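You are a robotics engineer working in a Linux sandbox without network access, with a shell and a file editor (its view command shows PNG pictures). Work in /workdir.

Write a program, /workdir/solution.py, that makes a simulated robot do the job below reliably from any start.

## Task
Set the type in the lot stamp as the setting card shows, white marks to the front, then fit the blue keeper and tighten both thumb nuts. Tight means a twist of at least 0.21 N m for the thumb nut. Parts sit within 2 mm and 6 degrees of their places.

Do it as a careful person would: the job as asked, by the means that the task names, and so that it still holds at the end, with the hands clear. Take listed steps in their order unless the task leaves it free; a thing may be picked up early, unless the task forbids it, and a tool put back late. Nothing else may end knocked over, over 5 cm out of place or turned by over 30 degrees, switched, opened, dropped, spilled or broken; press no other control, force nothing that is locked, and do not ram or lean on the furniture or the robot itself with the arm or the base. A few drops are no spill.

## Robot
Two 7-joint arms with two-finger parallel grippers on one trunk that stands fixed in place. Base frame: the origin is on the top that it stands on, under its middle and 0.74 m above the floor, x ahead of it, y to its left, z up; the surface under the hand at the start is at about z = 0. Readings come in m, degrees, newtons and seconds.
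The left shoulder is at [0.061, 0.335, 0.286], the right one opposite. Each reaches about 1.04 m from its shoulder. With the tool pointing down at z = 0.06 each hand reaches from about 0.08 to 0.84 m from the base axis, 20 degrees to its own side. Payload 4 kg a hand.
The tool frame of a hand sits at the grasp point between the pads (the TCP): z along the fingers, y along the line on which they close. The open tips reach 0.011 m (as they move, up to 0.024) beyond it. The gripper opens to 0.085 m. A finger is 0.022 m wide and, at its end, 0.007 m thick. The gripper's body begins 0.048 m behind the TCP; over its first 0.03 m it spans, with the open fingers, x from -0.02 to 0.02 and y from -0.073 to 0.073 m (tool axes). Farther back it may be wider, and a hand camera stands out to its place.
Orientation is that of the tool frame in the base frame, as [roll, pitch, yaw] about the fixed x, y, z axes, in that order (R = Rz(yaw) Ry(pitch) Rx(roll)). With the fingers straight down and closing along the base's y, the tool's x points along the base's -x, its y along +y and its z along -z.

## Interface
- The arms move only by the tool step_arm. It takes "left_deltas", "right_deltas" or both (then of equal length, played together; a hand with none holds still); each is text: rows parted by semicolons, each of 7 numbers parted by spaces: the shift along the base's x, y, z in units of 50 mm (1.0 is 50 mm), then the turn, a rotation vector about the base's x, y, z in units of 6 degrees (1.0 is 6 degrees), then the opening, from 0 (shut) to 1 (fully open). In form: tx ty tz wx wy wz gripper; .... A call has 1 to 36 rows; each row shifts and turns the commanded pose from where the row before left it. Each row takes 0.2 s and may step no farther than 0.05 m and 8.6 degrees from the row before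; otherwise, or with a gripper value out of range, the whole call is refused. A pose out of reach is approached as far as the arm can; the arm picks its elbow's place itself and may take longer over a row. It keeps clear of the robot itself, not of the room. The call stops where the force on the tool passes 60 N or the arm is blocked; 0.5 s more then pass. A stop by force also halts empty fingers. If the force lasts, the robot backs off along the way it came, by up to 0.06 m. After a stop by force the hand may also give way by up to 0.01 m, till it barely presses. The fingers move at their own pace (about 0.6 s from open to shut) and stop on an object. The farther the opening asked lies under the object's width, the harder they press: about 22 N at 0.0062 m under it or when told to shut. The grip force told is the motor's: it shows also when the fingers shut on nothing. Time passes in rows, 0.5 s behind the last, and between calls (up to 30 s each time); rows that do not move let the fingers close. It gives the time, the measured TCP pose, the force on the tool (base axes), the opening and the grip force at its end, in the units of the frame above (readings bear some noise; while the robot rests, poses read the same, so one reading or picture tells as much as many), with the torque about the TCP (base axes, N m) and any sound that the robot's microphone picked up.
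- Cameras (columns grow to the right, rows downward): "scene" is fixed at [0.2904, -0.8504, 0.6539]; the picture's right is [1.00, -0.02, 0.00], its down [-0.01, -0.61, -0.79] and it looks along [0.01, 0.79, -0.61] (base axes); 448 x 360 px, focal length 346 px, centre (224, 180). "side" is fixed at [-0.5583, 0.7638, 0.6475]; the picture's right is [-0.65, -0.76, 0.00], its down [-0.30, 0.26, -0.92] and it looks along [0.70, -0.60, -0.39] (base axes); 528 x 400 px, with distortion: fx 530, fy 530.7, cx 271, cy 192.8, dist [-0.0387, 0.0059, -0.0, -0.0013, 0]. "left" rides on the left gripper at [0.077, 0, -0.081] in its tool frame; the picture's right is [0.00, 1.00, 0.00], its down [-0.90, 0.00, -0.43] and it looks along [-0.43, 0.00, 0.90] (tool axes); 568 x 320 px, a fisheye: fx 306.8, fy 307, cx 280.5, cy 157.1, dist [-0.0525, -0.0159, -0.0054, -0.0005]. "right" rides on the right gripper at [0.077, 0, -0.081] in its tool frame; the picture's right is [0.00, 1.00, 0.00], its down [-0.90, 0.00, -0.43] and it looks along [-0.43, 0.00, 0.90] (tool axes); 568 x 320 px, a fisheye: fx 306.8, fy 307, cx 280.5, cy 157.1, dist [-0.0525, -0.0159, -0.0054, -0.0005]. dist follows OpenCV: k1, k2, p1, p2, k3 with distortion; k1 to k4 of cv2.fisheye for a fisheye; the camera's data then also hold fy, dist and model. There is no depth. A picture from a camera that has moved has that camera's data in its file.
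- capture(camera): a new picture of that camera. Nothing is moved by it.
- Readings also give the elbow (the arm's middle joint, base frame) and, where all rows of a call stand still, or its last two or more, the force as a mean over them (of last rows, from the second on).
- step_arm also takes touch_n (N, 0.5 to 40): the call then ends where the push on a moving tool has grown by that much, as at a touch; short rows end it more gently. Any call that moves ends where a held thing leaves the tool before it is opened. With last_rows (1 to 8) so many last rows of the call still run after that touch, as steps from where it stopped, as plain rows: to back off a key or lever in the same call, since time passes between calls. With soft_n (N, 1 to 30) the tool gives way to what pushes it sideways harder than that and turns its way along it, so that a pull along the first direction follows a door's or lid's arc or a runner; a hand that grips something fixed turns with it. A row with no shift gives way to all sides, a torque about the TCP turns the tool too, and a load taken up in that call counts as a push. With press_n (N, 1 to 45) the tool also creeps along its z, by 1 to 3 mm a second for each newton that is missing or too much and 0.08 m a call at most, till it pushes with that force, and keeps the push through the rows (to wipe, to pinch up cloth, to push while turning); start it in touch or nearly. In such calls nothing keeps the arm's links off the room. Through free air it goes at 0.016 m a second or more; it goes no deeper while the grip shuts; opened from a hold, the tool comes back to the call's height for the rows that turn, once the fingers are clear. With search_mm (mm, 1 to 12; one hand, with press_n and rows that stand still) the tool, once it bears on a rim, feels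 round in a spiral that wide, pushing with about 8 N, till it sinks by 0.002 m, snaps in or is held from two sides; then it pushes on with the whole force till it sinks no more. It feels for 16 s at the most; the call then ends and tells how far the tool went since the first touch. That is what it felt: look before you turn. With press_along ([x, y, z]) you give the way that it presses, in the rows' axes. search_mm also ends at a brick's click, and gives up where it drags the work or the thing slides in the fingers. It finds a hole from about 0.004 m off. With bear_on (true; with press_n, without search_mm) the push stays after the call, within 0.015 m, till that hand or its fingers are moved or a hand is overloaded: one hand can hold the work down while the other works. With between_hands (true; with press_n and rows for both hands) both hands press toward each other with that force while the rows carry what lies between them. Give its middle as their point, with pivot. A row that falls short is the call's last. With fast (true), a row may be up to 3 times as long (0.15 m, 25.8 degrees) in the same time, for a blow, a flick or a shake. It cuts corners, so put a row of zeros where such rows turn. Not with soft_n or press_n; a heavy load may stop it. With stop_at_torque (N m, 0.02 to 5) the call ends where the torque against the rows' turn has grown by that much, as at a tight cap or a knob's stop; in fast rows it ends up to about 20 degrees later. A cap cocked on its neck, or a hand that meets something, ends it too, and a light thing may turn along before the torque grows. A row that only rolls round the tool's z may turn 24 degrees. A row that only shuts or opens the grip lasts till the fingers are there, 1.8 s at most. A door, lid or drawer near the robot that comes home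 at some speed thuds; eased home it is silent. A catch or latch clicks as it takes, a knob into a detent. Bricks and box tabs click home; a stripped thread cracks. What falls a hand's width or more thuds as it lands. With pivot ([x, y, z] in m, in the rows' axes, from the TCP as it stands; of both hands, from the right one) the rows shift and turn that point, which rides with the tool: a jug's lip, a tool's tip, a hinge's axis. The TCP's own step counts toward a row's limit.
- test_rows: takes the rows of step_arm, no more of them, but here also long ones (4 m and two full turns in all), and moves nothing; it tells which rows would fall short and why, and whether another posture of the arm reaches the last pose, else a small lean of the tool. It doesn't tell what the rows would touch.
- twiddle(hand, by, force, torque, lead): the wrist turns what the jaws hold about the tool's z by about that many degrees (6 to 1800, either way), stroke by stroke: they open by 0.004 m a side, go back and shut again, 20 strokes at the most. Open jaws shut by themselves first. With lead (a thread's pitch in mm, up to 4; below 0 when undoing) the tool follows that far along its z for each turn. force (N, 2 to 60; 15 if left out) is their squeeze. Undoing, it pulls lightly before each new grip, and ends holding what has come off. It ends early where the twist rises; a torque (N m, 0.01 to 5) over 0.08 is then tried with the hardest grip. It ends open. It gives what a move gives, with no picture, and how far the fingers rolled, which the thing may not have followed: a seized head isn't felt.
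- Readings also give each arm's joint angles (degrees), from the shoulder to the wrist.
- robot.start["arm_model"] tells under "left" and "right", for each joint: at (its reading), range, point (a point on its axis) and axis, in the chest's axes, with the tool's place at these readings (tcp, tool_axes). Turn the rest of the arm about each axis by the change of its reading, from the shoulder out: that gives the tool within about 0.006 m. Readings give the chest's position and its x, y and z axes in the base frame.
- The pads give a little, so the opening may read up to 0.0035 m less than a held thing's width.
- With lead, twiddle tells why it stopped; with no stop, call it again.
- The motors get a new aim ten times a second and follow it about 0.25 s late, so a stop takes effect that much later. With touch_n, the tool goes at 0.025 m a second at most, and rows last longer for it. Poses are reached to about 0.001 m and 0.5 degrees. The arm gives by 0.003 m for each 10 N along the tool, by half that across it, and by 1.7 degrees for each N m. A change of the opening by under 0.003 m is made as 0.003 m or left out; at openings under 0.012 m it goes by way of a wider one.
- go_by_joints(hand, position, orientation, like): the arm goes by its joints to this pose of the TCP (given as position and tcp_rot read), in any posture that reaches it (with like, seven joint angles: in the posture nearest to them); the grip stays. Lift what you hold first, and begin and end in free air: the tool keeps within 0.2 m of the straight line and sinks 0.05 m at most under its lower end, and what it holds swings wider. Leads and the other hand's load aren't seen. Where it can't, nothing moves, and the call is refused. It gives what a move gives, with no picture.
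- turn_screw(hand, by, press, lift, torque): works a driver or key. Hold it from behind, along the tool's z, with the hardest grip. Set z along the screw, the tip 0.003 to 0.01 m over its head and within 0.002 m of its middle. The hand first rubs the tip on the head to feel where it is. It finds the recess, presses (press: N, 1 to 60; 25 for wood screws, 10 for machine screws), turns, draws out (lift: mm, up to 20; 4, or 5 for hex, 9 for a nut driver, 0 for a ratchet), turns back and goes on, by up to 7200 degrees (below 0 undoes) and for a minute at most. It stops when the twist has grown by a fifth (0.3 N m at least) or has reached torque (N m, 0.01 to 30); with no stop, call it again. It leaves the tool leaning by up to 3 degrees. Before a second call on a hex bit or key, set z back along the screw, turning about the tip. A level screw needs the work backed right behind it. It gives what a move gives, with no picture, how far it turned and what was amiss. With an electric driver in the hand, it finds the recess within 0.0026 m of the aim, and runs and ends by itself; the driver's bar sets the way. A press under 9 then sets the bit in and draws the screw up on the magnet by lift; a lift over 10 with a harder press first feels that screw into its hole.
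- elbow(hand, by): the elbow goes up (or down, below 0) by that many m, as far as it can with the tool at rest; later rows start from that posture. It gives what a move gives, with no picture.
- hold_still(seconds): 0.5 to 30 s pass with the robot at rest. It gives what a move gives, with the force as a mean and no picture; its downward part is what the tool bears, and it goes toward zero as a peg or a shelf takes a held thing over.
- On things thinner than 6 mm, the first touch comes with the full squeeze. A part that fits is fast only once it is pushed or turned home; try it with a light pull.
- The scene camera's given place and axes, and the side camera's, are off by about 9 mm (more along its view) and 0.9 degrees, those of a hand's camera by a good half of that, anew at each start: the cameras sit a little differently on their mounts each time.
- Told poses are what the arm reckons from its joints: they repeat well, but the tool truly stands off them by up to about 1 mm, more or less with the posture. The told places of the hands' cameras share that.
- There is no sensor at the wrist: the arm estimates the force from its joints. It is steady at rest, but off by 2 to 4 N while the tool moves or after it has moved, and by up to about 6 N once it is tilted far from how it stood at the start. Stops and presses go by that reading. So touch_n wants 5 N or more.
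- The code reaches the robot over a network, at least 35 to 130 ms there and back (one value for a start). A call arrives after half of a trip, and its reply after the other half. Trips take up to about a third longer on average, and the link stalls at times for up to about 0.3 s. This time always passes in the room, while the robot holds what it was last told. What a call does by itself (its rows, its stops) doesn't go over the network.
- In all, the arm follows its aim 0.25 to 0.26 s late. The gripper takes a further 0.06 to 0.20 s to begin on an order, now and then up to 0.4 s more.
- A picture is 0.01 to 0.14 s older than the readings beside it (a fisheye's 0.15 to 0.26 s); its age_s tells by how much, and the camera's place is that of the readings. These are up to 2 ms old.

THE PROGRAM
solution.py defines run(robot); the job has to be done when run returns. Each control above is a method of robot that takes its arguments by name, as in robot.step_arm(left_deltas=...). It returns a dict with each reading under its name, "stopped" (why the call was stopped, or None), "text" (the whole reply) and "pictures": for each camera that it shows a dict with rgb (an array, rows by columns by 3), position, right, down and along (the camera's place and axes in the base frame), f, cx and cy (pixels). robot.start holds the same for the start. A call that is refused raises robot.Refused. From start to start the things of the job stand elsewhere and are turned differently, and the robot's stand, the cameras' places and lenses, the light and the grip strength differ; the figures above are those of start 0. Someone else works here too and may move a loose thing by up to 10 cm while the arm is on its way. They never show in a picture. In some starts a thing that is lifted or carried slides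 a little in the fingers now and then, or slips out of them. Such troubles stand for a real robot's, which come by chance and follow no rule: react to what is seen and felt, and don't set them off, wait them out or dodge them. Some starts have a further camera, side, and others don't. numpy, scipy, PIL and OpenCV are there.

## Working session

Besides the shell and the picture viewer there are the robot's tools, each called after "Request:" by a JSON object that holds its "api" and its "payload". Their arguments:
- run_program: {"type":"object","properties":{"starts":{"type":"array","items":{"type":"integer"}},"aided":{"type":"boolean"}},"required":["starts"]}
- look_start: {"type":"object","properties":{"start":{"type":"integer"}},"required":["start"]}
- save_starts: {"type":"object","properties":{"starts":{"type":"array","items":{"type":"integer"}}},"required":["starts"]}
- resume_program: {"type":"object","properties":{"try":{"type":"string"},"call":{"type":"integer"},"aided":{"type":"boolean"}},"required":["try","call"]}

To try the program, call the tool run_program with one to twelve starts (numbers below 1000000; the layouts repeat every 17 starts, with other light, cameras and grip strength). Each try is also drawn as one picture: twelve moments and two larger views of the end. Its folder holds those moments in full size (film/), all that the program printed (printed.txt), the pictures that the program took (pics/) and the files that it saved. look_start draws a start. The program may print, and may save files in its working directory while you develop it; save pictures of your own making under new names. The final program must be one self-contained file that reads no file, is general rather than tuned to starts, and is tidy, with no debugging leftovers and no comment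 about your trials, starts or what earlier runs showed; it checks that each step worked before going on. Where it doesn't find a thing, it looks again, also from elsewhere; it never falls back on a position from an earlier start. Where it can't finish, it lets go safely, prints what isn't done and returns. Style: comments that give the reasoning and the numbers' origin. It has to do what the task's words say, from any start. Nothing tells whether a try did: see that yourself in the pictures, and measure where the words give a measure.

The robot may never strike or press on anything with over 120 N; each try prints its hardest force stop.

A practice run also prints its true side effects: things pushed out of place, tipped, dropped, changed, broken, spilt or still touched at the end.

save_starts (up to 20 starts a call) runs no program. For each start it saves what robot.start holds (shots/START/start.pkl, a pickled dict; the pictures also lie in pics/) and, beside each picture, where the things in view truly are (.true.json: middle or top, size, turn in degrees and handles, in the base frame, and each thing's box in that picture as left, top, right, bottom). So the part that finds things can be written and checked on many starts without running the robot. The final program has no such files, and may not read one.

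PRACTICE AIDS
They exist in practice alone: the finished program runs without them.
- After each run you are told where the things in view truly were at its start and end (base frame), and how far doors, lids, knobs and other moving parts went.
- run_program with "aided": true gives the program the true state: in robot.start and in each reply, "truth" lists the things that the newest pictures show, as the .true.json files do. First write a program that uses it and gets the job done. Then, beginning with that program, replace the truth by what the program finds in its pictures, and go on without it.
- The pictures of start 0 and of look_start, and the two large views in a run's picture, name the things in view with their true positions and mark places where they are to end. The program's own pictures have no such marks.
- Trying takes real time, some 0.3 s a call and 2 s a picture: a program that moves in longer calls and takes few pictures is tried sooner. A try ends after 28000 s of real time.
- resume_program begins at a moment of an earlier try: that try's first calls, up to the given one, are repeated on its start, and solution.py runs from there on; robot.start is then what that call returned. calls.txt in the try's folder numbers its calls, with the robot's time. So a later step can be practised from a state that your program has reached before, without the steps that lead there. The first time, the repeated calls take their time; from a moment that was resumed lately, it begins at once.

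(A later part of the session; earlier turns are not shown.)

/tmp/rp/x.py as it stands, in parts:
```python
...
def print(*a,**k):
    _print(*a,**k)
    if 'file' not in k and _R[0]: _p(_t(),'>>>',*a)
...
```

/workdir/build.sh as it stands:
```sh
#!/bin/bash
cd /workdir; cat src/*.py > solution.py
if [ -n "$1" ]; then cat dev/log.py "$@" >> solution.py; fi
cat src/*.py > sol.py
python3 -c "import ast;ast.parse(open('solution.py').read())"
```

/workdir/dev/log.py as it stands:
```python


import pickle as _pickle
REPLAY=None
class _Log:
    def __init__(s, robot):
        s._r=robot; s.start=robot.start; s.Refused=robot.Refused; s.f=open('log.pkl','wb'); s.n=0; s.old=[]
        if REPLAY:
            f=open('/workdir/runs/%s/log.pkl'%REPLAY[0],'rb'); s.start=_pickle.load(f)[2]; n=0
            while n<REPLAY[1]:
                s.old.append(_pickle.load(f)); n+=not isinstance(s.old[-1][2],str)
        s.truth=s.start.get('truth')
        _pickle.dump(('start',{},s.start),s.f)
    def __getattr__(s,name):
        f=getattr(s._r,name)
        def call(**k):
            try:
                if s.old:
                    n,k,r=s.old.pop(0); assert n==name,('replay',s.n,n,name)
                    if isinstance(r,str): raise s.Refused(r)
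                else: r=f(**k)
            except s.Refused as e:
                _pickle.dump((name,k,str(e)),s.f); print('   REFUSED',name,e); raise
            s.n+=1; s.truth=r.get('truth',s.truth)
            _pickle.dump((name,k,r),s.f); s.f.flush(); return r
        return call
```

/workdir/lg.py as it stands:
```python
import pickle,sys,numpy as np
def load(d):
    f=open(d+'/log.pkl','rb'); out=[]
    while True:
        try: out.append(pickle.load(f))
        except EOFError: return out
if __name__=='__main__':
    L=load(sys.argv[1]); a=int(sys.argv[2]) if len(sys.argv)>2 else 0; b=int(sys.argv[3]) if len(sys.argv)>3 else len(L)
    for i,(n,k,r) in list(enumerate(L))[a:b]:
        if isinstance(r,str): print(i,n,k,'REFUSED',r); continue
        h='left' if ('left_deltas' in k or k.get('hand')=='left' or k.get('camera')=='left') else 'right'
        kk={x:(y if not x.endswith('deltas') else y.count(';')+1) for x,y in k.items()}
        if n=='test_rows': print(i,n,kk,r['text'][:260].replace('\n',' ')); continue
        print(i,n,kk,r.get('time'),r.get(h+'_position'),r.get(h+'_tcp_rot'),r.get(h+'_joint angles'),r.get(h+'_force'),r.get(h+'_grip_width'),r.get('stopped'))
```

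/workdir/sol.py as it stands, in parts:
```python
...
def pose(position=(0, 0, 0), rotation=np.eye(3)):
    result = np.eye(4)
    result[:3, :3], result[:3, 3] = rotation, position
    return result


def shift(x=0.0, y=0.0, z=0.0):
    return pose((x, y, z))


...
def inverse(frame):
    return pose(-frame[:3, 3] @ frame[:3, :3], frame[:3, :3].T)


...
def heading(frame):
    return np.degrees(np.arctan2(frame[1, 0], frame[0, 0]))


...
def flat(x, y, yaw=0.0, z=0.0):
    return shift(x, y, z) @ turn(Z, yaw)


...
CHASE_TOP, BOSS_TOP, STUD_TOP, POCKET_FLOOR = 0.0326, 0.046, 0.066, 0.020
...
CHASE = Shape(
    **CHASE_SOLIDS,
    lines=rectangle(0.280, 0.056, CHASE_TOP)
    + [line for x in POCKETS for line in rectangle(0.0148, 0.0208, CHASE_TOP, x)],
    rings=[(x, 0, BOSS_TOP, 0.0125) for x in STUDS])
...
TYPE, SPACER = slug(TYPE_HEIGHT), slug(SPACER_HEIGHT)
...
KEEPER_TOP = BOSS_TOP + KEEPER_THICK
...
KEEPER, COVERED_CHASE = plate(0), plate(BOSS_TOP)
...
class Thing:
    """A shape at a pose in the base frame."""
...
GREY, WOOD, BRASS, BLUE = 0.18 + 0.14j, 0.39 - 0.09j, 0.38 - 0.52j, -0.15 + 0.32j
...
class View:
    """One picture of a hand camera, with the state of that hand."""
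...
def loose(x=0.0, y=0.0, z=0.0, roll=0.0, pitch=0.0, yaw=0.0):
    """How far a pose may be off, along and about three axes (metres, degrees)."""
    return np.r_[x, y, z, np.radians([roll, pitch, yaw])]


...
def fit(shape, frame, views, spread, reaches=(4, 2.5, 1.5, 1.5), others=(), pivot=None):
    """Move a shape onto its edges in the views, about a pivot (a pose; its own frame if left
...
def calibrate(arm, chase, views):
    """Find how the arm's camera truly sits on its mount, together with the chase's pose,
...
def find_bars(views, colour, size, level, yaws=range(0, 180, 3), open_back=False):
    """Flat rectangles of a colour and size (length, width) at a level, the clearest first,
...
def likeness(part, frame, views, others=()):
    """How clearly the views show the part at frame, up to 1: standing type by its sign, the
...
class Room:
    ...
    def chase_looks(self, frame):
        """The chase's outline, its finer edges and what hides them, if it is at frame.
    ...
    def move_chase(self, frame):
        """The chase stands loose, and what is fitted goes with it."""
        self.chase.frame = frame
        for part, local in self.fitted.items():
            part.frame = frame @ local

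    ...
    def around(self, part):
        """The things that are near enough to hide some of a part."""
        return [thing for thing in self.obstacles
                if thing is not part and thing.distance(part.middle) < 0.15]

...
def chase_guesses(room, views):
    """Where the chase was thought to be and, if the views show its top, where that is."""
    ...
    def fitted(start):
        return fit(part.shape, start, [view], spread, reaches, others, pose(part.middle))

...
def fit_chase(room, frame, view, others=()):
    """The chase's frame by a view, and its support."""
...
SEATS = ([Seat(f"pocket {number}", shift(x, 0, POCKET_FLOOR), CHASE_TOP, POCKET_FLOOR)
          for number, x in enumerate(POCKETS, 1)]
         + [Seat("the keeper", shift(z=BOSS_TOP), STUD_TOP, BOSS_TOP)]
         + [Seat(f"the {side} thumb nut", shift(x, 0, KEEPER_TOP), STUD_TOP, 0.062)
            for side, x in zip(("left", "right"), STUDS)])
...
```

```bash
cd /workdir; d=runs/068_start949004; ls $d; ls $d/pics | grep png | tr '\n' ' ' | fold -w 200 | tail -12; echo; sed -n '440,560p' $d/calls.txt | cut -c1-170
```

```text
calls.txt
film
film.png
pics
printed.txt
solution.py
000_left.png 000_right.png 000_scene.png 000_side.png 005_left.png 009_right.png 020_right.png 027_right.png 032_right.png 039_right.png 049_left.png 056_left.png 061_left.png 066_left.png 074_right.p
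ng 079_right.png 083_right.png 089_right.png 096_right.png 1001_left.png 1015_left.png 1019_left.png 101_right.png 1034_left.png 1038_left.png 105_right.png 112_right.png 117_right.png 121_right.png 1
26_right.png 132_right.png 139_right.png 146_right.png 150_right.png 155_right.png 159_right.png 164_right.png 168_right.png 173_right.png 177_right.png 185_right.png 188_right.png 194_right.png 198_r
ight.png 202_right.png 210_right.png 213_right.png 218_right.png 223_right.png 227_right.png 234_right.png 238_right.png 243_right.png 247_right.png 251_right.png 259_right.png 262_right.png 267_right
.png 272_right.png 276_right.png 283_right.png 286_right.png 292_right.png 296_right.png 300_right.png 308_right.png 311_right.png 316_right.png 320_right.png 324_right.png 332_right.png 335_right.png
 340_right.png 344_right.png 349_right.png 356_right.png 359_right.png 364_right.png 369_right.png 373_right.png 380_right.png 383_right.png 388_right.png 393_right.png 397_right.png 404_right.png 407
_right.png 412_right.png 417_right.png 421_right.png 428_right.png 431_right.png 436_right.png 441_right.png 445_right.png 452_right.png 455_right.png 460_right.png 466_right.png 470_right.png 477_lef
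t.png 481_left.png 489_left.png 492_left.png 499_left.png 504_left.png 509_left.png 513_left.png 517_left.png 521_left.png 536_left.png 540_left.png 554_left.png 558_left.png 573_left.png 577_left.png
 591_left.png 595_left.png 610_left.png 614_left.png 628_left.png 633_left.png 647_left.png 651_left.png 665_left.png 670_left.png 684_left.png 688_left.png 702_left.png 707_left.png 721_left.png 725_
left.png 739_left.png 743_left.png 758_left.png 762_left.png 776_left.png 780_left.png 795_left.png 799_left.png 813_left.png 817_left.png 832_left.png 836_left.png 850_left.png 854_left.png 868_left.
png 872_left.png 887_left.png 891_left.png 905_left.png 909_left.png 924_left.png 928_left.png 942_left.png 946_left.png 960_left.png 964_left.png 979_left.png 983_left.png 997_left.png 
440 708.7 s step_arm
441 709.9 s hold_still
442 710.0 s capture
443 711.5 s step_arm
444 712.7 s hold_still
445 712.8 s capture
446 715.7 s step_arm
447 721.9 s step_arm
448 723.3 s step_arm
449 725.1 s step_arm
450 726.6 s step_arm
451 727.8 s hold_still
452 727.9 s capture
453 729.2 s step_arm
454 729.3 s test_rows
455 734.1 s step_arm
456 735.3 s hold_still
457 735.5 s capture
458 736.5 s test_rows
459 738.7 s step_arm
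460 740.0 s hold_still
461 740.1 s capture
462 740.2 s test_rows
463 742.1 s step_arm
464 743.2 s hold_still
465 743.4 s capture
466 745.5 s test_rows
467 749.9 s step_arm
468 751.1 s hold_still
469 751.2 s capture
470 752.5 s step_arm
471 754.1 s step_arm
472 755.3 s hold_still
473 755.4 s capture
474 757.4 s step_arm
475 758.8 s step_arm
476 760.0 s step_arm
477 761.0 s step_arm
478 761.2 s test_rows
479 768.2 s step_arm
480 770.2 s step_arm
481 774.1 s step_arm
482 775.5 s step_arm
483 776.9 s step_arm
484 778.0 s test_rows
485 779.8 s step_arm
486 781.0 s hold_still
487 781.1 s capture
488 782.9 s step_arm
489 784.5 s step_arm
490 785.7 s hold_still
491 785.8 s capture
492 787.8 s step_arm
493 789.2 s step_arm
494 791.0 s step_arm
495 792.0 s step_arm
496 792.1 s test_rows
497 793.7 s step_arm
498 795.8 s step_arm
499 799.6 s step_arm
500 801.0 s step_arm
501 802.6 s step_arm
502 803.8 s test_rows
503 805.5 s step_arm
504 806.8 s hold_still
505 806.9 s capture
506 808.6 s step_arm
507 810.2 s step_arm
508 811.4 s hold_still
509 811.5 s capture
510 813.2 s step_arm
511 814.6 s step_arm
512 816.4 s step_arm
513 817.4 s step_arm
514 817.5 s test_rows
515 819.1 s step_arm
516 821.2 s step_arm
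517 824.9 s step_arm
518 826.3 s step_arm
519 827.7 s step_arm
520 828.9 s test_rows
521 830.7 s step_arm
522 831.9 s hold_still
523 832.0 s capture
524 833.6 s step_arm
525 835.3 s step_arm
526 836.5 s hold_still
527 836.6 s capture
528 838.3 s step_arm
529 839.7 s step_arm
530 841.5 s step_arm
531 842.6 s step_arm
532 842.7 s test_rows
533 844.3 s step_arm
534 846.3 s step_arm
535 850.1 s step_arm
536 851.5 s step_arm
537 853.0 s step_arm
538 854.0 s test_rows
539 855.9 s step_arm
540 857.1 s hold_still
541 857.2 s capture
542 858.8 s step_arm
543 860.4 s step_arm
544 861.7 s hold_still
545 861.8 s capture
546 863.2 s step_arm
547 864.6 s step_arm
548 866.5 s step_arm
549 867.5 s step_arm
550 867.7 s test_rows
551 869.3 s step_arm
552 871.3 s step_arm
553 875.2 s step_arm
554 876.6 s step_arm
555 878.1 s step_arm
556 879.1 s test_rows
557 880.9 s step_arm
558 882.1 s hold_still
559 882.3 s capture
560 883.9 s step_arm
```

View /workdir/runs/068_start949004/film.png

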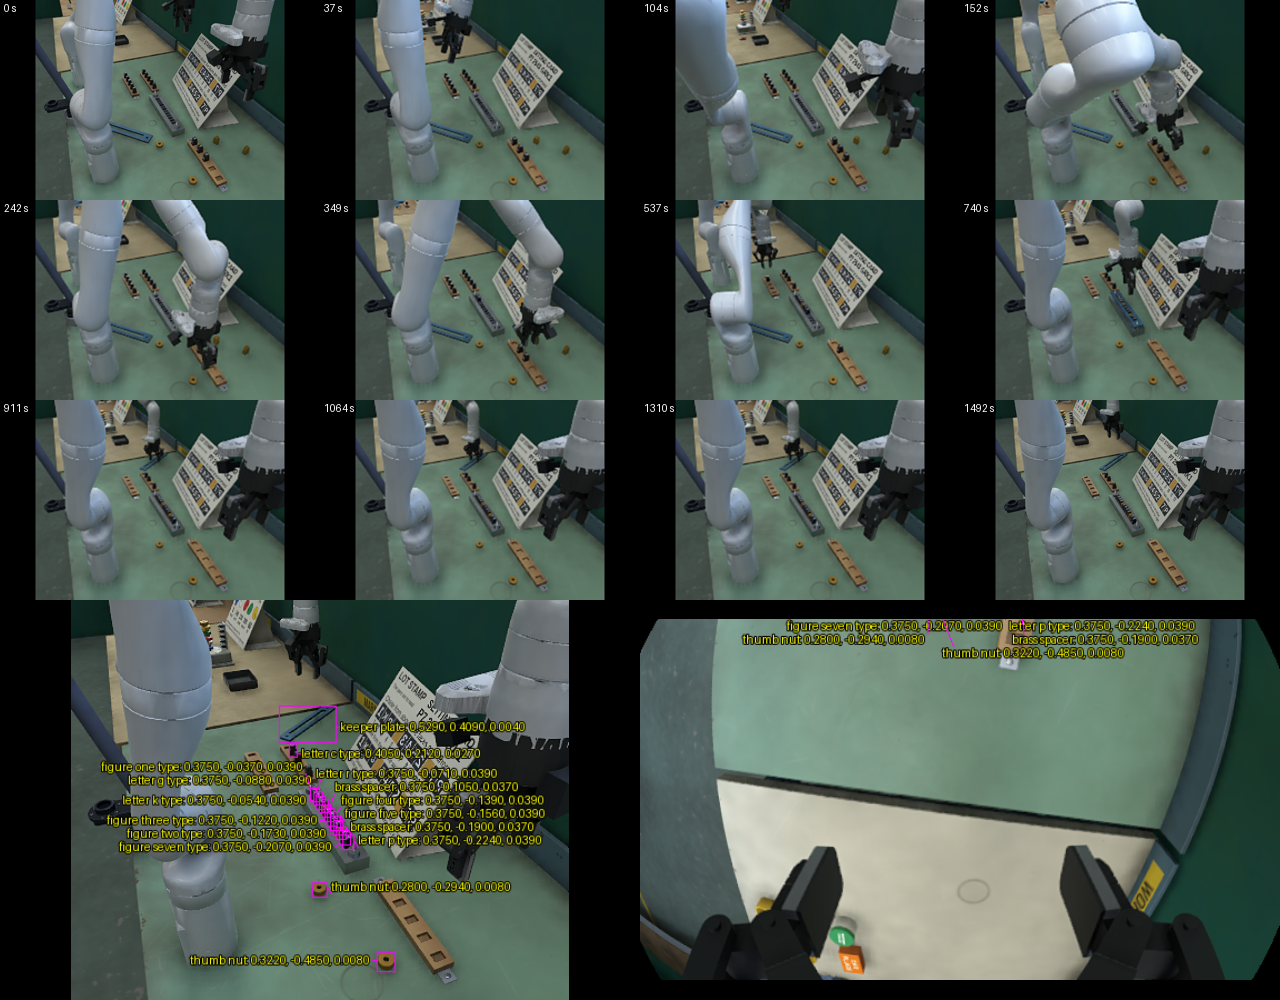

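```bash
cd /workdir; cat > t78.py <<'E'
import cv2,sys,numpy as np
d=sys.argv[1]; ims=[]
for n in sys.argv[2:]:
    im=cv2.imread(d+'/pics/'+n+'.png'); cv2.putText(im,n,(30,20),0,.6,(0,0,255),2); ims.append(im)
while len(ims)%3: ims.append(0*ims[0])
cv2.imwrite('m.png',np.vstack([np.hstack(ims[i:i+3]) for i in range(0,len(ims),3)]))
E
python3 t78.py runs/068_start949004 466_right 470_right 477_left 481_left 489_left 492_left 499_left 504_left 509_left 513_left 517_left 521_left; cat replay.py; cat dev/trace.py | head -40; cat runs/068_start949004/pics/499_left.json
```

```text
import lg
class Replay:
    class Refused(Exception): pass
    def __init__(s,run): s.L=lg.load('runs/'+run); s.start=s.L[0][2]; s.i=0
    def __getattr__(s,name):
        def f(**k):
            s.i+=1; n,_,r=s.L[s.i]; assert n==name,(s.i,n,name)
            if isinstance(r,str): raise s.Refused(r)
            return r
        return f

import time as _time
_R=[None]
def _t(): return '%6.1f #%d'%(_R[0].readings['time'],_R[0].robot.n)
def _c(F):
    F=inverse(_R[0].chase.frame)@F; return '(%.1f %.1f %.1f|%.1f %.1f)'%(*(F[:3,3]*1000),heading(F),lean(F))
def _six(F): return '(%.1f %.1f %.1f|%.1f %.1f %.1f)'%(*(F[:3,3]*1000),*np.degrees(difference(np.eye(4),F)[1]))
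def _nm(s): return [k for k,v in globals().items() if v is s and k.isupper()][0]
_F=open('trace.txt','w')
def _p(*a): print(*a,file=_F,flush=True)
_print=print
def print(*a,**k):
    _print(*a,**k)
    if 'file' not in k and _R[0]: _p(_t(),'>>>',*a)
def _wrap(name,show,owner=None):
    f=getattr(owner,name) if owner else globals()[name]
    def g(*a,**k):
        try: r=f(*a,**k)
        except Trouble as e: _p(_t(),name,'TROUBLE',e); raise
        s=show(r,*a,**k)
        if s is not None: _p(_t(),name,s)
        return r
    if owner: setattr(owner,name,g)
    else: globals()[name]=g
_L={}
def _keep(key,i=None):
    def show(r,*a,**k): _L.setdefault(key,[]).append(r if i is None else r[i]); del _L[key][:-4]
    return show
def _last(key): v=_L.pop(key,[]); return key+' '+' '.join('%.2f'%x for x in v)
_wrap('fit',_keep('sup',1)); _wrap('likeness',_keep('like'))
_wrap('find_chase',lambda r,room:(room.chase.frame[:2,3].round(3),round(heading(room.chase.frame))))
_wrap('calibrate',lambda r,arm,c,v,*o:'%s n=%d sup %.2f %s'%(arm.name,len(v),r[1],(arm.mount_error[:3,3]*1000).round(1)))
_wrap('recognise',lambda r,sh,p,v,*a:(_L.clear(),'%s n=%d cov %.2f sup %.2f %s'%(_nm(r[0].shape),len(v),r[1],r[2],_c(r[0].frame)) if r[0] else 'None')[1])
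_wrap('sightings',lambda r,room,v,sh:'n=%d '%len(v)+' '.join('%.2f(%.0f %.0f %.0f)'%(s,*(inverse(room.chase.frame)@p)[:3,3]*1000) for s,p in r[:5]) if room.fitted or len(v)!=4 or not any(t.shape in(SPACER,NUT) for t in room.things) else None)
_wrap('find_stud',lambda r,v,top:'None' if r is None else (r@top[:3,:3]*1000).round(1))
_wrap('look_down',lambda r,room,p,*a:carry(inverse(room.chase.frame),p).round(2))
_wrap('find_keeper',lambda r,*a:_c(r))
_wrap('confirm',lambda r,room,p,*a,**k:'%s %s %s %s'%(r,_c(p.frame),_last('sup'),_last('like')))
_wrap('sight_load',lambda r,arm,*a:'%s hold %s %s %s'%(_c(arm.tool@arm.hold),_six(DOWN@arm.hold),_last('sup'),_last('like')))
_wrap('sight_seat',lambda r,arm,*a:'%s chase %s'%(_last('sup'),(*(_R[0].chase.frame[:2,3]*1000).round(1).tolist(),round(float(heading(_R[0].chase.frame)),2))))
{"position": [0.3776, -0.2055, 0.18], "right": [-1.0, -0.0004, 0.0033], "down": [0.0011, 0.9013, 0.4331], "along": [-0.0032, 0.4331, -0.9014], "f": 306.8, "cx": 280.5, "cy": 157.1, "fy": 307.0, "dist": [-0.0525, -0.0159, -0.0054, -0.0005], "model": "fisheye", "age_s": 0.248}
```

View /workdir/m.png

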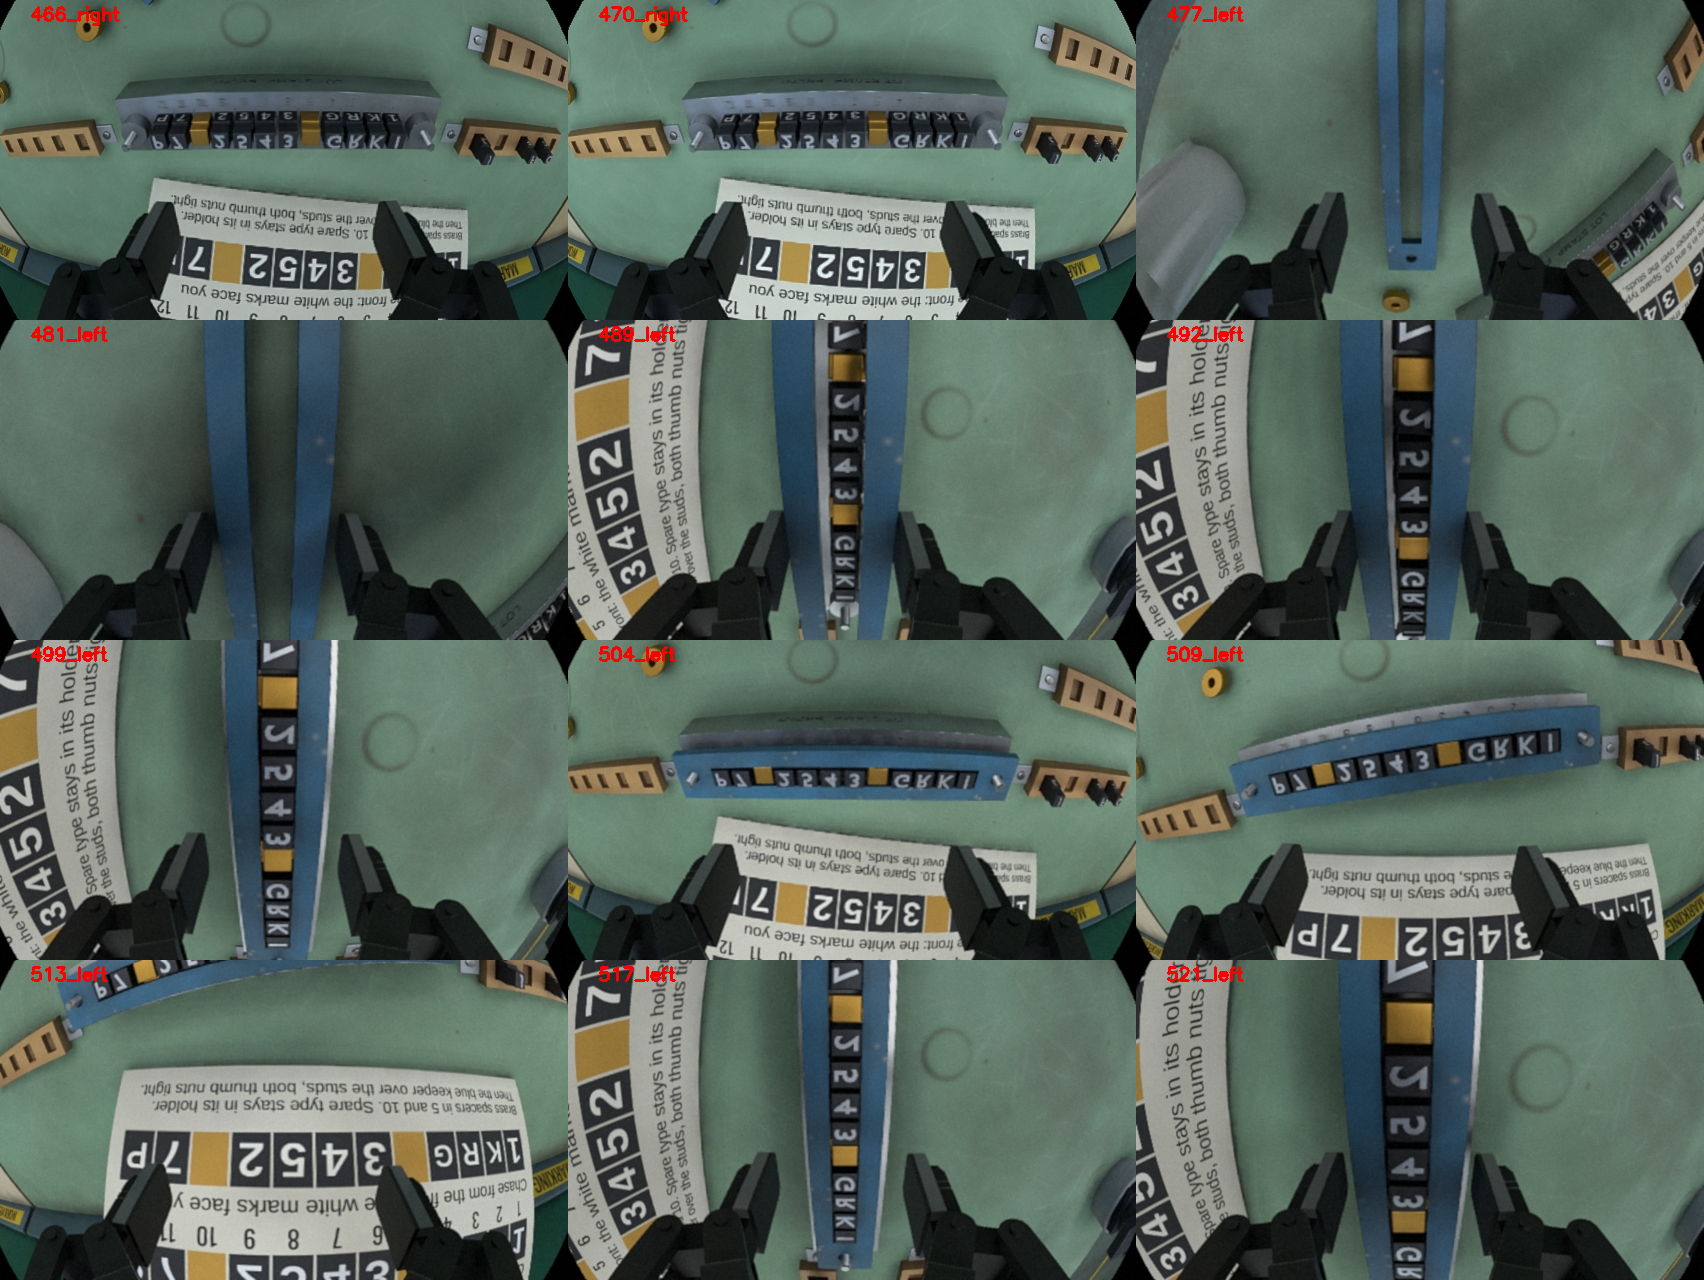

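```bash
cd /workdir; ./build.sh dev/trace.py; grep -n "COVERED_CHASE\|FULL_CHASE\|CHASE_OUTLINE\|^KEEPER\|^CHASE" -A3 src/10_geometry.py | head -70; grep -h -B1 -A0 "the left thumb nut thumb" runs/0[56]*/trace.txt | grep confirm | awk '{print $4,$(NF-2),$NF}' | sort -k2,2n | head -30
```

```text
188:CHASE_TOP, BOSS_TOP, STUD_TOP, POCKET_FLOOR = 0.0326, 0.046, 0.066, 0.020
189-POCKETS = (np.arange(12) - 5.5) * 0.017
190-STUDS = (-0.122, 0.122)
191:CHASE_SOLIDS = dict(
192-    boxes=[block(0.280, 0.056, 0, CHASE_TOP)],
193-    posts=[post for x in STUDS
194-           for post in ((x, 0, 0.0125, 0, BOSS_TOP), (x, 0, 0.004, 0, STUD_TOP))])
195:CHASE_OUTLINE = Shape(**CHASE_SOLIDS, lines=rectangle(0.280, 0.056, CHASE_TOP), spacing=0.004)
196:FULL_CHASE = Shape(**CHASE_SOLIDS, lines=rectangle(0.280, 0.056, CHASE_TOP),
197-                   rings=[(x, 0, *ring) for x in STUDS
198-                          for ring in ((BOSS_TOP, 0.0125), (STUD_TOP, 0.004))])
199:CHASE = Shape(
200-    **CHASE_SOLIDS,
201-    lines=rectangle(0.280, 0.056, CHASE_TOP)
202-    + [line for x in POCKETS for line in rectangle(0.0148, 0.0208, CHASE_TOP, x)],
--
230:KEEPER_WIDTH, KEEPER_THICK = 0.044, 0.008
231:KEEPER_TOP = BOSS_TOP + KEEPER_THICK
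232-
233-
234-def plate(bottom):
--
244:KEEPER, COVERED_CHASE = plate(0), plate(BOSS_TOP)
245-
246-# What shows of a stud once the keeper is on: its end, and the hole that it comes out of.
247-STUD_END = Shape(posts=[(0, 0, 0.004, KEEPER_TOP, STUD_TOP - 0.0004),
True 0.92 0.99
True 0.97 0.95
True 0.97 0.97
True 0.98 0.88
True 0.98 0.97
True 0.99 0.76
True 0.99 0.85
True 0.99 0.93
True 0.99 0.94
True 0.99 0.94
True 0.99 0.95
True 0.99 0.95
True 0.99 0.95
True 0.99 0.97
True 0.99 0.97
True 0.99 0.98
True 0.99 0.98
True 0.99 0.98
True 0.99 0.99
True 0.99 0.99
True 0.99 0.99
True 0.99 0.99
True 0.99 0.99
True 0.99 0.99
True 0.99 0.99
True 0.99 0.99
True 0.99 0.99
True 0.99 0.99
True 0.99 0.99
True 0.99 0.99
```

Request:
{"api": "run_program", "payload": {"starts": [949004]}}

```text
start 949004: the program ran to its end; ended at 1331 s after 600 calls; force stops 0; side effects: none; picture: runs/069_start949004/film.png
truly, at the start (base frame, m): letter p type middle [0.405, -0.388, 0.027], turned -90.0 degrees; figure seven type middle [0.405, 0.254, 0.027], turned -90.0 degrees; brass spacer middle [0.568, -0.452, 0.017], turned 98.0 degrees; figure two type middle [0.295, 0.212, 0.027], turned -90.0 degrees; figure five type middle [0.295, 0.086, 0.027], turned -90.0 degrees; figure four type middle [0.295, 0.128, 0.027], turned -90.0 degrees; figure three type middle [0.295, 0.17, 0.027], turned -90.0 degrees; brass spacer middle [0.494, -0.364, 0.017], turned -160.0 degrees; letter g type middle [0.405, 0.128, 0.027], turned -90.0 degrees; letter r type middle [0.405, -0.43, 0.027], turned -90.0 degrees; letter k type middle [0.405, -0.346, 0.027], turned -90.0 degrees; figure one type middle [0.295, 0.254, 0.027], turned -90.0 degrees; keeper plate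 middle [0.164, -0.148, 0.004], turned -46.0 degrees; thumb nut middle [0.28, -0.294, 0.008], turned -86.0 degrees; thumb nut middle [0.322, -0.485, 0.008], turned 126.0 degrees; setting card middle [0.596, -0.081, 0.133], turned -100.0 degrees
truly, at the end (base frame, m): letter p type middle [0.375, -0.223, 0.039], turned -89.0 degrees; figure seven type middle [0.375, -0.207, 0.039], turned -90.0 degrees; brass spacer middle [0.375, -0.19, 0.037], turned -90.0 degrees; figure two type middle [0.375, -0.173, 0.039], turned -90.0 degrees; figure five type middle [0.375, -0.156, 0.039], turned -90.0 degrees; figure four type middle [0.375, -0.138, 0.039], turned -90.0 degrees; figure three type middle [0.375, -0.122, 0.039], turned -90.0 degrees; brass spacer middle [0.375, -0.105, 0.037], turned -90.0 degrees; letter g type middle [0.375, -0.088, 0.039], turned -90.0 degrees; letter r type middle [0.375, -0.071, 0.039], turned -90.0 degrees; letter k type middle [0.375, -0.054, 0.039], turned -91.0 degrees; figure one type middle [0.375, -0.037, 0.039], turned -90.0 degrees; keeper plate middle [0.375, -0.129, 0.05], turned -90.0 degrees; thumb nut middle [0.375, -0.252, 0.062], turned 157.0 degrees; thumb nut middle [0.375, -0.008, 0.062], turned 9.0 degrees; type chase middle [0.375, -0.13, 0.033], turned -90.0 degrees
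Trying again for the keeper: the fingers did not close on the keeper.
The stamp is set, the keeper is on and both nuts are tight.
```

```bash
cd /workdir; export OMP_NUM_THREADS=1 OPENBLAS_NUM_THREADS=1; grep -n "calibrate" runs/069_start949004/trace.txt; grep -n -A22 "== the keeper" runs/069_start949004/trace.txt | cut -c1-200 | head -50; sed -n 225,250p src/10_geometry.py; sed -n 222,268p src/20_vision.py; cat dev/trace.py | sed -n 40,100p | cut -c1-200
```

```text
7:  97.3 #53 calibrate left n=4 sup 0.98 [ 2.7  3.2 -0.8]
8: 131.1 #72 calibrate right n=8 sup 0.94 [ 1.8  3.4 -7.6]
142: 679.8 #428 next_move == the keeper keeper left 0/0 
143- 697.4 #435 confirm True (19.2 -212.8 0.0|-136.2 0.0) sup 0.90 like 0.99
144- 701.9 #439 confirm False (19.2 -212.8 0.0|-136.2 0.0) sup 0.00 like 
145- 703.7 #440 >>> Trying again for the keeper: the fingers did not close on the keeper.
146- 707.9 #442 free_hand 
147- 712.7 #446 locate_chase sup 0.92 0.92 0.92 0.92 (375.1, -129.4, -89.9)
148- 717.5 #450 confirm False (18.4 -211.1 0.0|-136.3 0.0) sup 0.02 like 
149- 721.6 #454 look_down [-0.03 -0.24  0.  ]
150- 725.2 #458 look_down [ 0.07 -0.18  0.  ]
151- 725.2 #458 sightings n=2 0.68(-62 -179 30)
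152- 737.4 #466 recognise KEEPER n=2 cov 2.97 sup 0.94 (-62.0 -174.4 0.0|-109.2 0.0)
153- 737.4 #466 seek (-62.0 -174.4 0.0|-109.2 0.0)
154- 737.4 #466 relocate 
155- 737.4 #466 recover 
156- 748.4 #470 locate_chase sup 0.86 0.86 0.86 0.85 (374.9, -129.5, -89.92)
157: 748.4 #470 next_move == the keeper keeper left 0/0 DETOUR drag (-62.1 -174.2 0.0|-109.2 0.0) -> (-162.1 -174.1 0.0|-109.2 0.0) @(0.0 0.0 23.1|0.0 180.0 0.0)
158- 758.5 #474 confirm True (-62.5 -174.4 0.0|-109.2 0.0) sup 0.91 like 0.99
159- 763.1 #478 confirm True (-62.3 -174.5 0.0|-109.1 0.0) sup 0.83 like 1.00
160- 781.4 #486 locate_chase sup 0.88 0.88 0.88 0.88 (374.9, -129.4, -89.93)
161: 781.4 #486 next_move == the keeper keeper left 0/0 
162- 790.6 #490 confirm True (-163.1 -173.4 0.0|-109.4 0.0) sup 0.89 like 0.98
163- 795.2 #494 confirm True (-163.3 -173.3 0.0|-109.3 0.0) sup 0.81 like 0.99
164- 800.3 #497 lift hold (0.5 -0.0 -22.9|-0.0 0.0 -180.0) w 44.0
165- 805.4 #501 sight_load (0.3 0.1 102.4|-179.6 0.2) hold (0.5 -0.0 -22.9|-0.1 -0.0 -179.9) sup 0.82 like 0.98
166- 805.4 #501 sight_seat sup  chase (374.9, -129.4, -89.93)
167- 808.2 #504 sight_load (-0.4 -0.5 70.2|180.0 0.2) hold (0.5 -0.1 -22.9|-0.1 -0.0 -179.9) sup 0.78 like 1.00
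168- 808.2 #504 sight_seat sup  chase (374.9, -129.4, -89.93)
169- 812.2 #505 insert (0.5 0.2 46.4|180.0 0.4) F [-2.4, -1.8, 2.8]
170- 818.0 #510 confirm True (-0.0 0.1 46.0|0.0 0.0) sup 0.99 like 0.99
171- 818.0 #510 next_move == the left thumb nut thumb nut right 0/0 
172- 828.2 #516 confirm True (356.3 -51.8 0.0|93.6 0.0) sup 1.00 0.53 like 1.00
173- 832.6 #520 confirm True (356.6 -52.2 0.0|93.4 0.0) sup 1.00 0.27 like 0.97
174- 837.4 #523 lift hold (-0.6 -0.0 -30.8|0.0 0.0 -0.0) w 28.0
175- 845.4 #527 sight_load (-123.2 -0.3 94.5|0.1 0.1) hold (-1.1 -0.3 -30.8|-0.0 -0.1 0.0) sup 0.98 like 1.00
176- 845.4 #527 find_stud [-1.7  0.8  0. ]
177- 845.4 #527 sight_seat sup  chase (375.6, -127.7, -89.93)
178- 848.0 #530 sight_load (-121.7 -0.1 70.5|0.1 0.1) hold (-1.1 -0.4 -30.8|-0.0 -0.3 0.0) sup 0.98 like 1.00
179- 850.6 #531 insert (-121.4 -0.1 62.1|0.1 0.2) F [-3.5, 0.0, 1.2]
180- 909.8 #532 call right twiddle (900, 0.15, 800.0, [0.3755, -0.0072, 0.0901]) 
181- 911.0 #534 sight_nut True (-122.0 0.0 59.9|-0.0 0.0) sup 0.67 0.86 0.84 0.84 like 1.00
182- 983.7 #536 call right twiddle (900, 0.15, 900.0, [0.3757, -0.0073, 0.0885]) 
183- 984.9 #538 sight_nut True (-122.0 0.0 57.0|-0.0 0.0) sup 0.79 0.75 0.16 0.12 like 0.97
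HOLDER_FLOOR, HOLDER_TOP = 0.008, 0.016
HOLDER_SEATS = (np.arange(5) - 2) * 0.042
HOLDER = Shape([block(0.206, 0.040, 0, HOLDER_TOP)], spacing=0.004,
               lines=rectangle(0.206, 0.040, HOLDER_TOP) + rectangle(0.206, 0.040, 0))

KEEPER_WIDTH, KEEPER_THICK = 0.044, 0.008
KEEPER_TOP = BOSS_TOP + KEEPER_THICK


def plate(bottom):
    """The keeper: a bar with a slot for the heads of the type and a hole for each stud."""
    top = bottom + KEEPER_THICK
    return Shape([block(0.276, 0.0135, bottom, top, y=y) for y in (-0.01525, 0.01525)]
                 + [block(0.0345, KEEPER_WIDTH, bottom, top, x=x) for x in (-0.12075, 0.12075)],
                 lines=[line for z in (bottom, top) for line
                        in rectangle(0.276, KEEPER_WIDTH, z) + rectangle(0.207, 0.017, z)],
                 rings=[(x, 0, top, 0.0052) for x in STUDS])


KEEPER, COVERED_CHASE = plate(0), plate(BOSS_TOP)

# What shows of a stud once the keeper is on: its end, and the hole that it comes out of.
STUD_END = Shape(posts=[(0, 0, 0.004, KEEPER_TOP, STUD_TOP - 0.0004),
                        (0, 0, 0.005, KEEPER_TOP, KEEPER_TOP)])

# The nut is a knurled disc on a collar, and takes to the thread only with the collar down.
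            arm.mount_error = nudge(values)
            found = [Edges(view, shape, chase @ nudge(values[6:]), reach) for view in views]
            values = adjust(errors, values, spread, reach / 4)
        results.append((support_of(errors(values), found), values))
    support, values = max(results, key=lambda result: result[0])
    arm.mount_error = nudge(values)
    return chase @ nudge(values[6:]), support


def find_bars(views, colour, size, level, yaws=range(0, 180, 3), open_back=False):
    """Flat rectangles of a colour and size (length, width) at a level, the clearest first,
    as (contrast, frame); contrast is 1 for a whole one with other colours all round it.
    With open_back the colour may go on behind the rectangle."""
    cell, rim = 0.004, 0.016
    (length, width), origin = size, np.array([-0.2, -0.9])
    grid = origin + cell * np.stack(np.meshgrid(np.arange(300), np.arange(450)), -1)
    points = np.dstack([grid, np.full(grid.shape[:2], level)])
    total, weight = 0, 0.1
    for view in views:
        # Steep, near views are sharper, and less is hidden in them.
        trust = norm(points - view.eye, axis=2) ** -4
        total = total + trust * view.paint(points, view.shows(colour))
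        weight = weight + trust * view.paint(points, view.clear)
    plan = (total / weight).astype(np.float32)

    steps = cell * np.arange(-round(length / cell / 2) - 8, round(length / cell / 2) + 9)
    offsets = steps[None] + 1j * steps[:, None]
    contrasts = []
    for yaw in yaws:
        local = offsets * np.exp(-1j * np.radians(yaw))
        outside = np.maximum(np.abs(local.real) - length / 2, np.abs(local.imag) - width / 2)
        inside = np.clip(0.5 - outside / cell, 0, 1)
        ring = (outside > cell) & (outside < rim + cell) & ((local.imag < 0) | (not open_back))
        contrasts.append(cv2.filter2D(plan, -1, inside / inside.sum() - ring / ring.sum()) / 2)
    best, angle = np.max(contrasts, 0), np.argmax(contrasts, 0)
    bars = []
    while best.max() > 0.3 and len(bars) < 6:
        peak = np.unravel_index(best.argmax(), best.shape)
        bars.append((best[peak], flat(*grid[peak], yaws[angle[peak]])))
        local = np.abs(carry(inverse(bars[-1][1]), points))
        best[(local[..., 0] < 0.8 * length) & (local[..., 1] < width)] = 0
    return bars


def ramp(values, zero, one):
    return np.clip((values - zero) / (one - zero), 0, 1)

_wrap('sight_seat',lambda r,arm,*a:'%s chase %s'%(_last('sup'),(*(_R[0].chase.frame[:2,3]*1000).round(1).tolist(),round(float(heading(_R[0].chase.frame)),2))))
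_wrap('lift',lambda r,arm:'hold %s w %.1f'%(_six(DOWN@arm.hold),arm.opening*1000))
_wrap('locate_chase',lambda r,room:'%s %s'%(_last('sup'),(*(_R[0].chase.frame[:2,3]*1000).round(1).tolist(),round(float(heading(_R[0].chase.frame)),2))))
_wrap('next_move',lambda r,room,part,seat:'== %s %s %s %d/%d %s'%(seat.name,part.name,r[0].arm.name,round(slant(r[0].pick)),round(slant(r[0].place)),'' if r[1] is direct_move else 'DETOUR' if r[1] is 
_wrap('insert',lambda r,move,seat:'%s F %s'%(_c(move.arm.tool@move.arm.hold),move.arm.reading('force')))
_wrap('wiggle',lambda r,arm,R:'%s %s'%(R,_c(arm.tool@arm.hold)))
for _n in('reach_round','put_down','tighten','free_hand','relocate','install','recover','is_seated'): _wrap(_n,lambda r,*a,_n=_n,**k:None if _n in('reach_round','install') else r or '')
_wrap('call',lambda r,arm,c,**k:'%s %s %s %s'%(arm.name,c,(round(float(k["by"])),k["torque"],r.get('fingers rolled'),arm.reading('position')) if c=='twiddle' else '',r['stopped'] or ''),Arm)
_lsa=linear_sum_assignment
def linear_sum_assignment(S,maximize):
    a,b=_lsa(S,maximize=maximize); tot=S[a,b].sum(); m=[]
    for i,j in zip(a,b):
        S2=S.copy(); S2[i,j]=-9; x,y=_lsa(S2,maximize=True); m.append(tot-S2[x,y].sum())
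    _p(_t(),'raw1',np.sort(S[0])[::-1][:3].round(2)); _p(_t(),'scores',S[a,b].round(2),'margins',np.round(m,2)); return a,b
_Room=Room
def Room(robot):
    _R[0]=_Room(_Log(robot)); return _R[0]
def _seat_name(p):
    x,y=carry(inverse(_R[0].chase.frame),p.frame[:3,3])[:2]
    try: return ('KPR??'[round((x-.216)/.042)] if x>0 else ('12345' if y<-.03 else '7CFGJ')[round((x+.384)/.042)])
    except IndexError: return '?'
_wrap('survey',lambda r,room:''.join('_' if p.shape is SPACER else _seat_name(p)+('' if p.frame[:3,0]@room.chase.frame[:3,0]>0 else '!') for p in r[:12]))
_wrap('find_front',lambda r,room,p,v:'%s %.2f %s'%(_c(p.frame),marking(p.frame,v,room.around(p)),p.tumbled) if room.fitted or p.tumbled or marking(p.frame,v,room.around(p))<.09 or p.frame[:3,0]@room.c
_wrap('follow_face',_keep('like',1))
_wrap('sight_nut',lambda r,room,nut,v:'%s %s %s %s'%(r,_c(nut.frame),_last('sup'),_last('like')))
_wrap('check_row',lambda r,room:' '.join(_M))
_M=[]
_wrap('marking',lambda r,f,v,o:_M.append('%s/%.2f'%(_last('like')[-4:],r)) if len(_R[0].fitted)==12 else None)
_wrap('look_at_front',lambda r,room,f:'%s %.2f'%(r.arm.name,faces(r,f@MARK)) if r else 'None')
_wrap('roll_call',lambda r,room:'missing %s'%[_c(p.frame) for p in r])
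_wrap('identify',lambda r,room,p:'%s %s'%(_c(p.frame),p.tumbled))
_wrap('seek',lambda r,room,p:_c(p.frame))
```

```bash
cd /workdir; export OMP_NUM_THREADS=1 OPENBLAS_NUM_THREADS=1; ./build.sh >/dev/null; cat > k1.py <<'E'
import lg,json,cv2,pickle,os
from sol import *
import sol
class Rb:
    class Refused(Exception): pass
def setup():
    r=Rb(); r.start=lg.load('runs/069_start949004')[0][2]; room=Room(r); L,R=room.arms
    def view(n,op=.085):
        p=json.load(open('runs/068_start949004/pics/%s.json'%n)); p['rgb']=cv2.imread('runs/068_start949004/pics/%s.png'%n)[...,::-1]
        return View(p,L if 'left' in n else R,op)
    ch=flat(.375,-.13,-90)
    if os.path.exists('k1.pkl'): L.mount_error,R.mount_error,chl,chr_=pickle.load(open('k1.pkl','rb'))
    else:
        chl,s=calibrate(L,ch,[view(n+'_left') for n in('049','056','061','066')]); print(s,chl[:3,3])
        chr_,s=calibrate(R,ch,[view(n+'_right') for n in('020','027','032','039','074','079','083','089')]); print(s,chr_[:3,3])
        pickle.dump((L.mount_error,R.mount_error,chl,chr_),open('k1.pkl','wb'))
    L.mount_doubt=R.mount_doubt=.0012
    room.chase=Thing(CHASE,chr_,'chase'); room.things.append(room.chase)
    for i,seat in enumerate(SEATS[:12]):
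        p=Thing(SPACER if i in(4,9) else TYPE,chr_@seat.frame); room.fitted[p]=seat.frame; room.things.append(p)
    return room,view
def d(F): return (F[:3,3]*1000).round(1),round(heading(F),2)
if __name__=='__main__':
    room,view=setup()
    def loc(v):
        outline, guesses = room.chase_looks(room.chase.frame)[0], chase_guesses(room, [v])
        print('bars',[(round(c,2),d(f)) for c,f in find_bars([v],GREY,(.28,.056),CHASE_TOP)[:2]],[(round(c,2),d(f)) for c,f in find_bars([v],BLUE,(.276,.044),KEEPER_TOP)[:2]])
        guesses += [fit(outline, frame, [v], loose(0.01, 0.01, yaw=3), (10, 6))[0] for frame in guesses]
        rs=[fit_chase(room,g,v) for g in guesses]
        for f,s in rs: print('  ',d(f),round(s,2))
        return max(rs,key=lambda r:r[1])
    f,s=loc(view('470_right')); room.move_chase(f)
    k=Thing(KEEPER,room.chase.frame@SEATS[12].frame,'keeper'); room.things.append(k)
    v=view('499_left',.055)
    for reach,sp in(((3,2,1.5),loose(.0005,.0005,yaw=.5)),((6,4,2.5,1.5),loose(.003,.003,yaw=4)),((3,2,1.5),loose(.002,.002,yaw=.5))):
        f,s=fit(KEEPER,k.frame,[v],sp,reach,room.around(k),pose(k.middle)); print(d(inverse(room.chase.frame)@f),s,likeness(k,f,[v],room.around(k)))
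    for y in(-.002,-.001,.001,.002):
        f,s=fit(KEEPER,k.frame@shift(0,y),[v],loose(.0005,.0005,yaw=.5),(3,2,1.5),room.around(k),pose(k.middle)); print(y,d(inverse(room.chase.frame)@f),s)
    loc(view('504_left'))
E
python3 k1.py
```

```text
0.9768700787401575 [ 3.75149348e-01 -1.29598209e-01 -1.83138500e-06]
0.9483661761037665 [ 3.75914314e-01 -1.29510065e-01  2.94940060e-04]
bars [(np.float32(0.78), (array([ 376., -128.,    0.]), np.float64(90.0))), (np.float32(0.47), (array([ 488., -136.,    0.]), np.float64(81.0)))] []
   (array([ 376.9, -128.7,    0. ]), np.float64(-90.09)) 0.92
   (array([ 376.9, -128.7,    0. ]), np.float64(-90.09)) 0.92
   (array([ 376.9, -128.7,    0. ]), np.float64(-90.09)) 0.92
   (array([ 376.9, -128.7,    0. ]), np.float64(-90.09)) 0.92
(array([-0. , -0.2, 46. ]), np.float64(-0.26)) 0.5053763440860215 0.9866428
(array([-0.3, -1.5, 46. ]), np.float64(0.07)) 0.99 0.9955708
(array([-0. , -0.3, 46. ]), np.float64(-0.29)) 0.47058823529411764 0.9866423
-0.002 (array([-0. , -1.5, 46. ]), np.float64(0.06)) 0.99
-0.001 (array([-0. , -1.5, 46. ]), np.float64(0.07)) 0.99
0.001 (array([ 0., -0., 46.]), np.float64(-0.12)) 0.5388888888888889
0.002 (array([-0. ,  0.6, 46. ]), np.float64(0.4)) 0.22105263157894736
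bars [(np.float32(0.48), (array([ 488., -136.,    0.]), np.float64(81.0))), (np.float32(0.41), (array([ 572., -240.,    0.]), np.float64(159.0)))] [(np.float32(0.7), (array([ 376., -128.,    0.]), np.float64(90.0)))]
   (array([ 374.9, -129.8,    0. ]), np.float64(-90.07)) 0.52
   (array([ 488.1, -134. ,    0. ]), np.float64(-99.74)) 0.81
   (array([ 374.8, -129.9,    0. ]), np.float64(-90.07)) 0.52
   (array([ 489.7, -124.6,    0. ]), np.float64(-99.75)) 0.85
```

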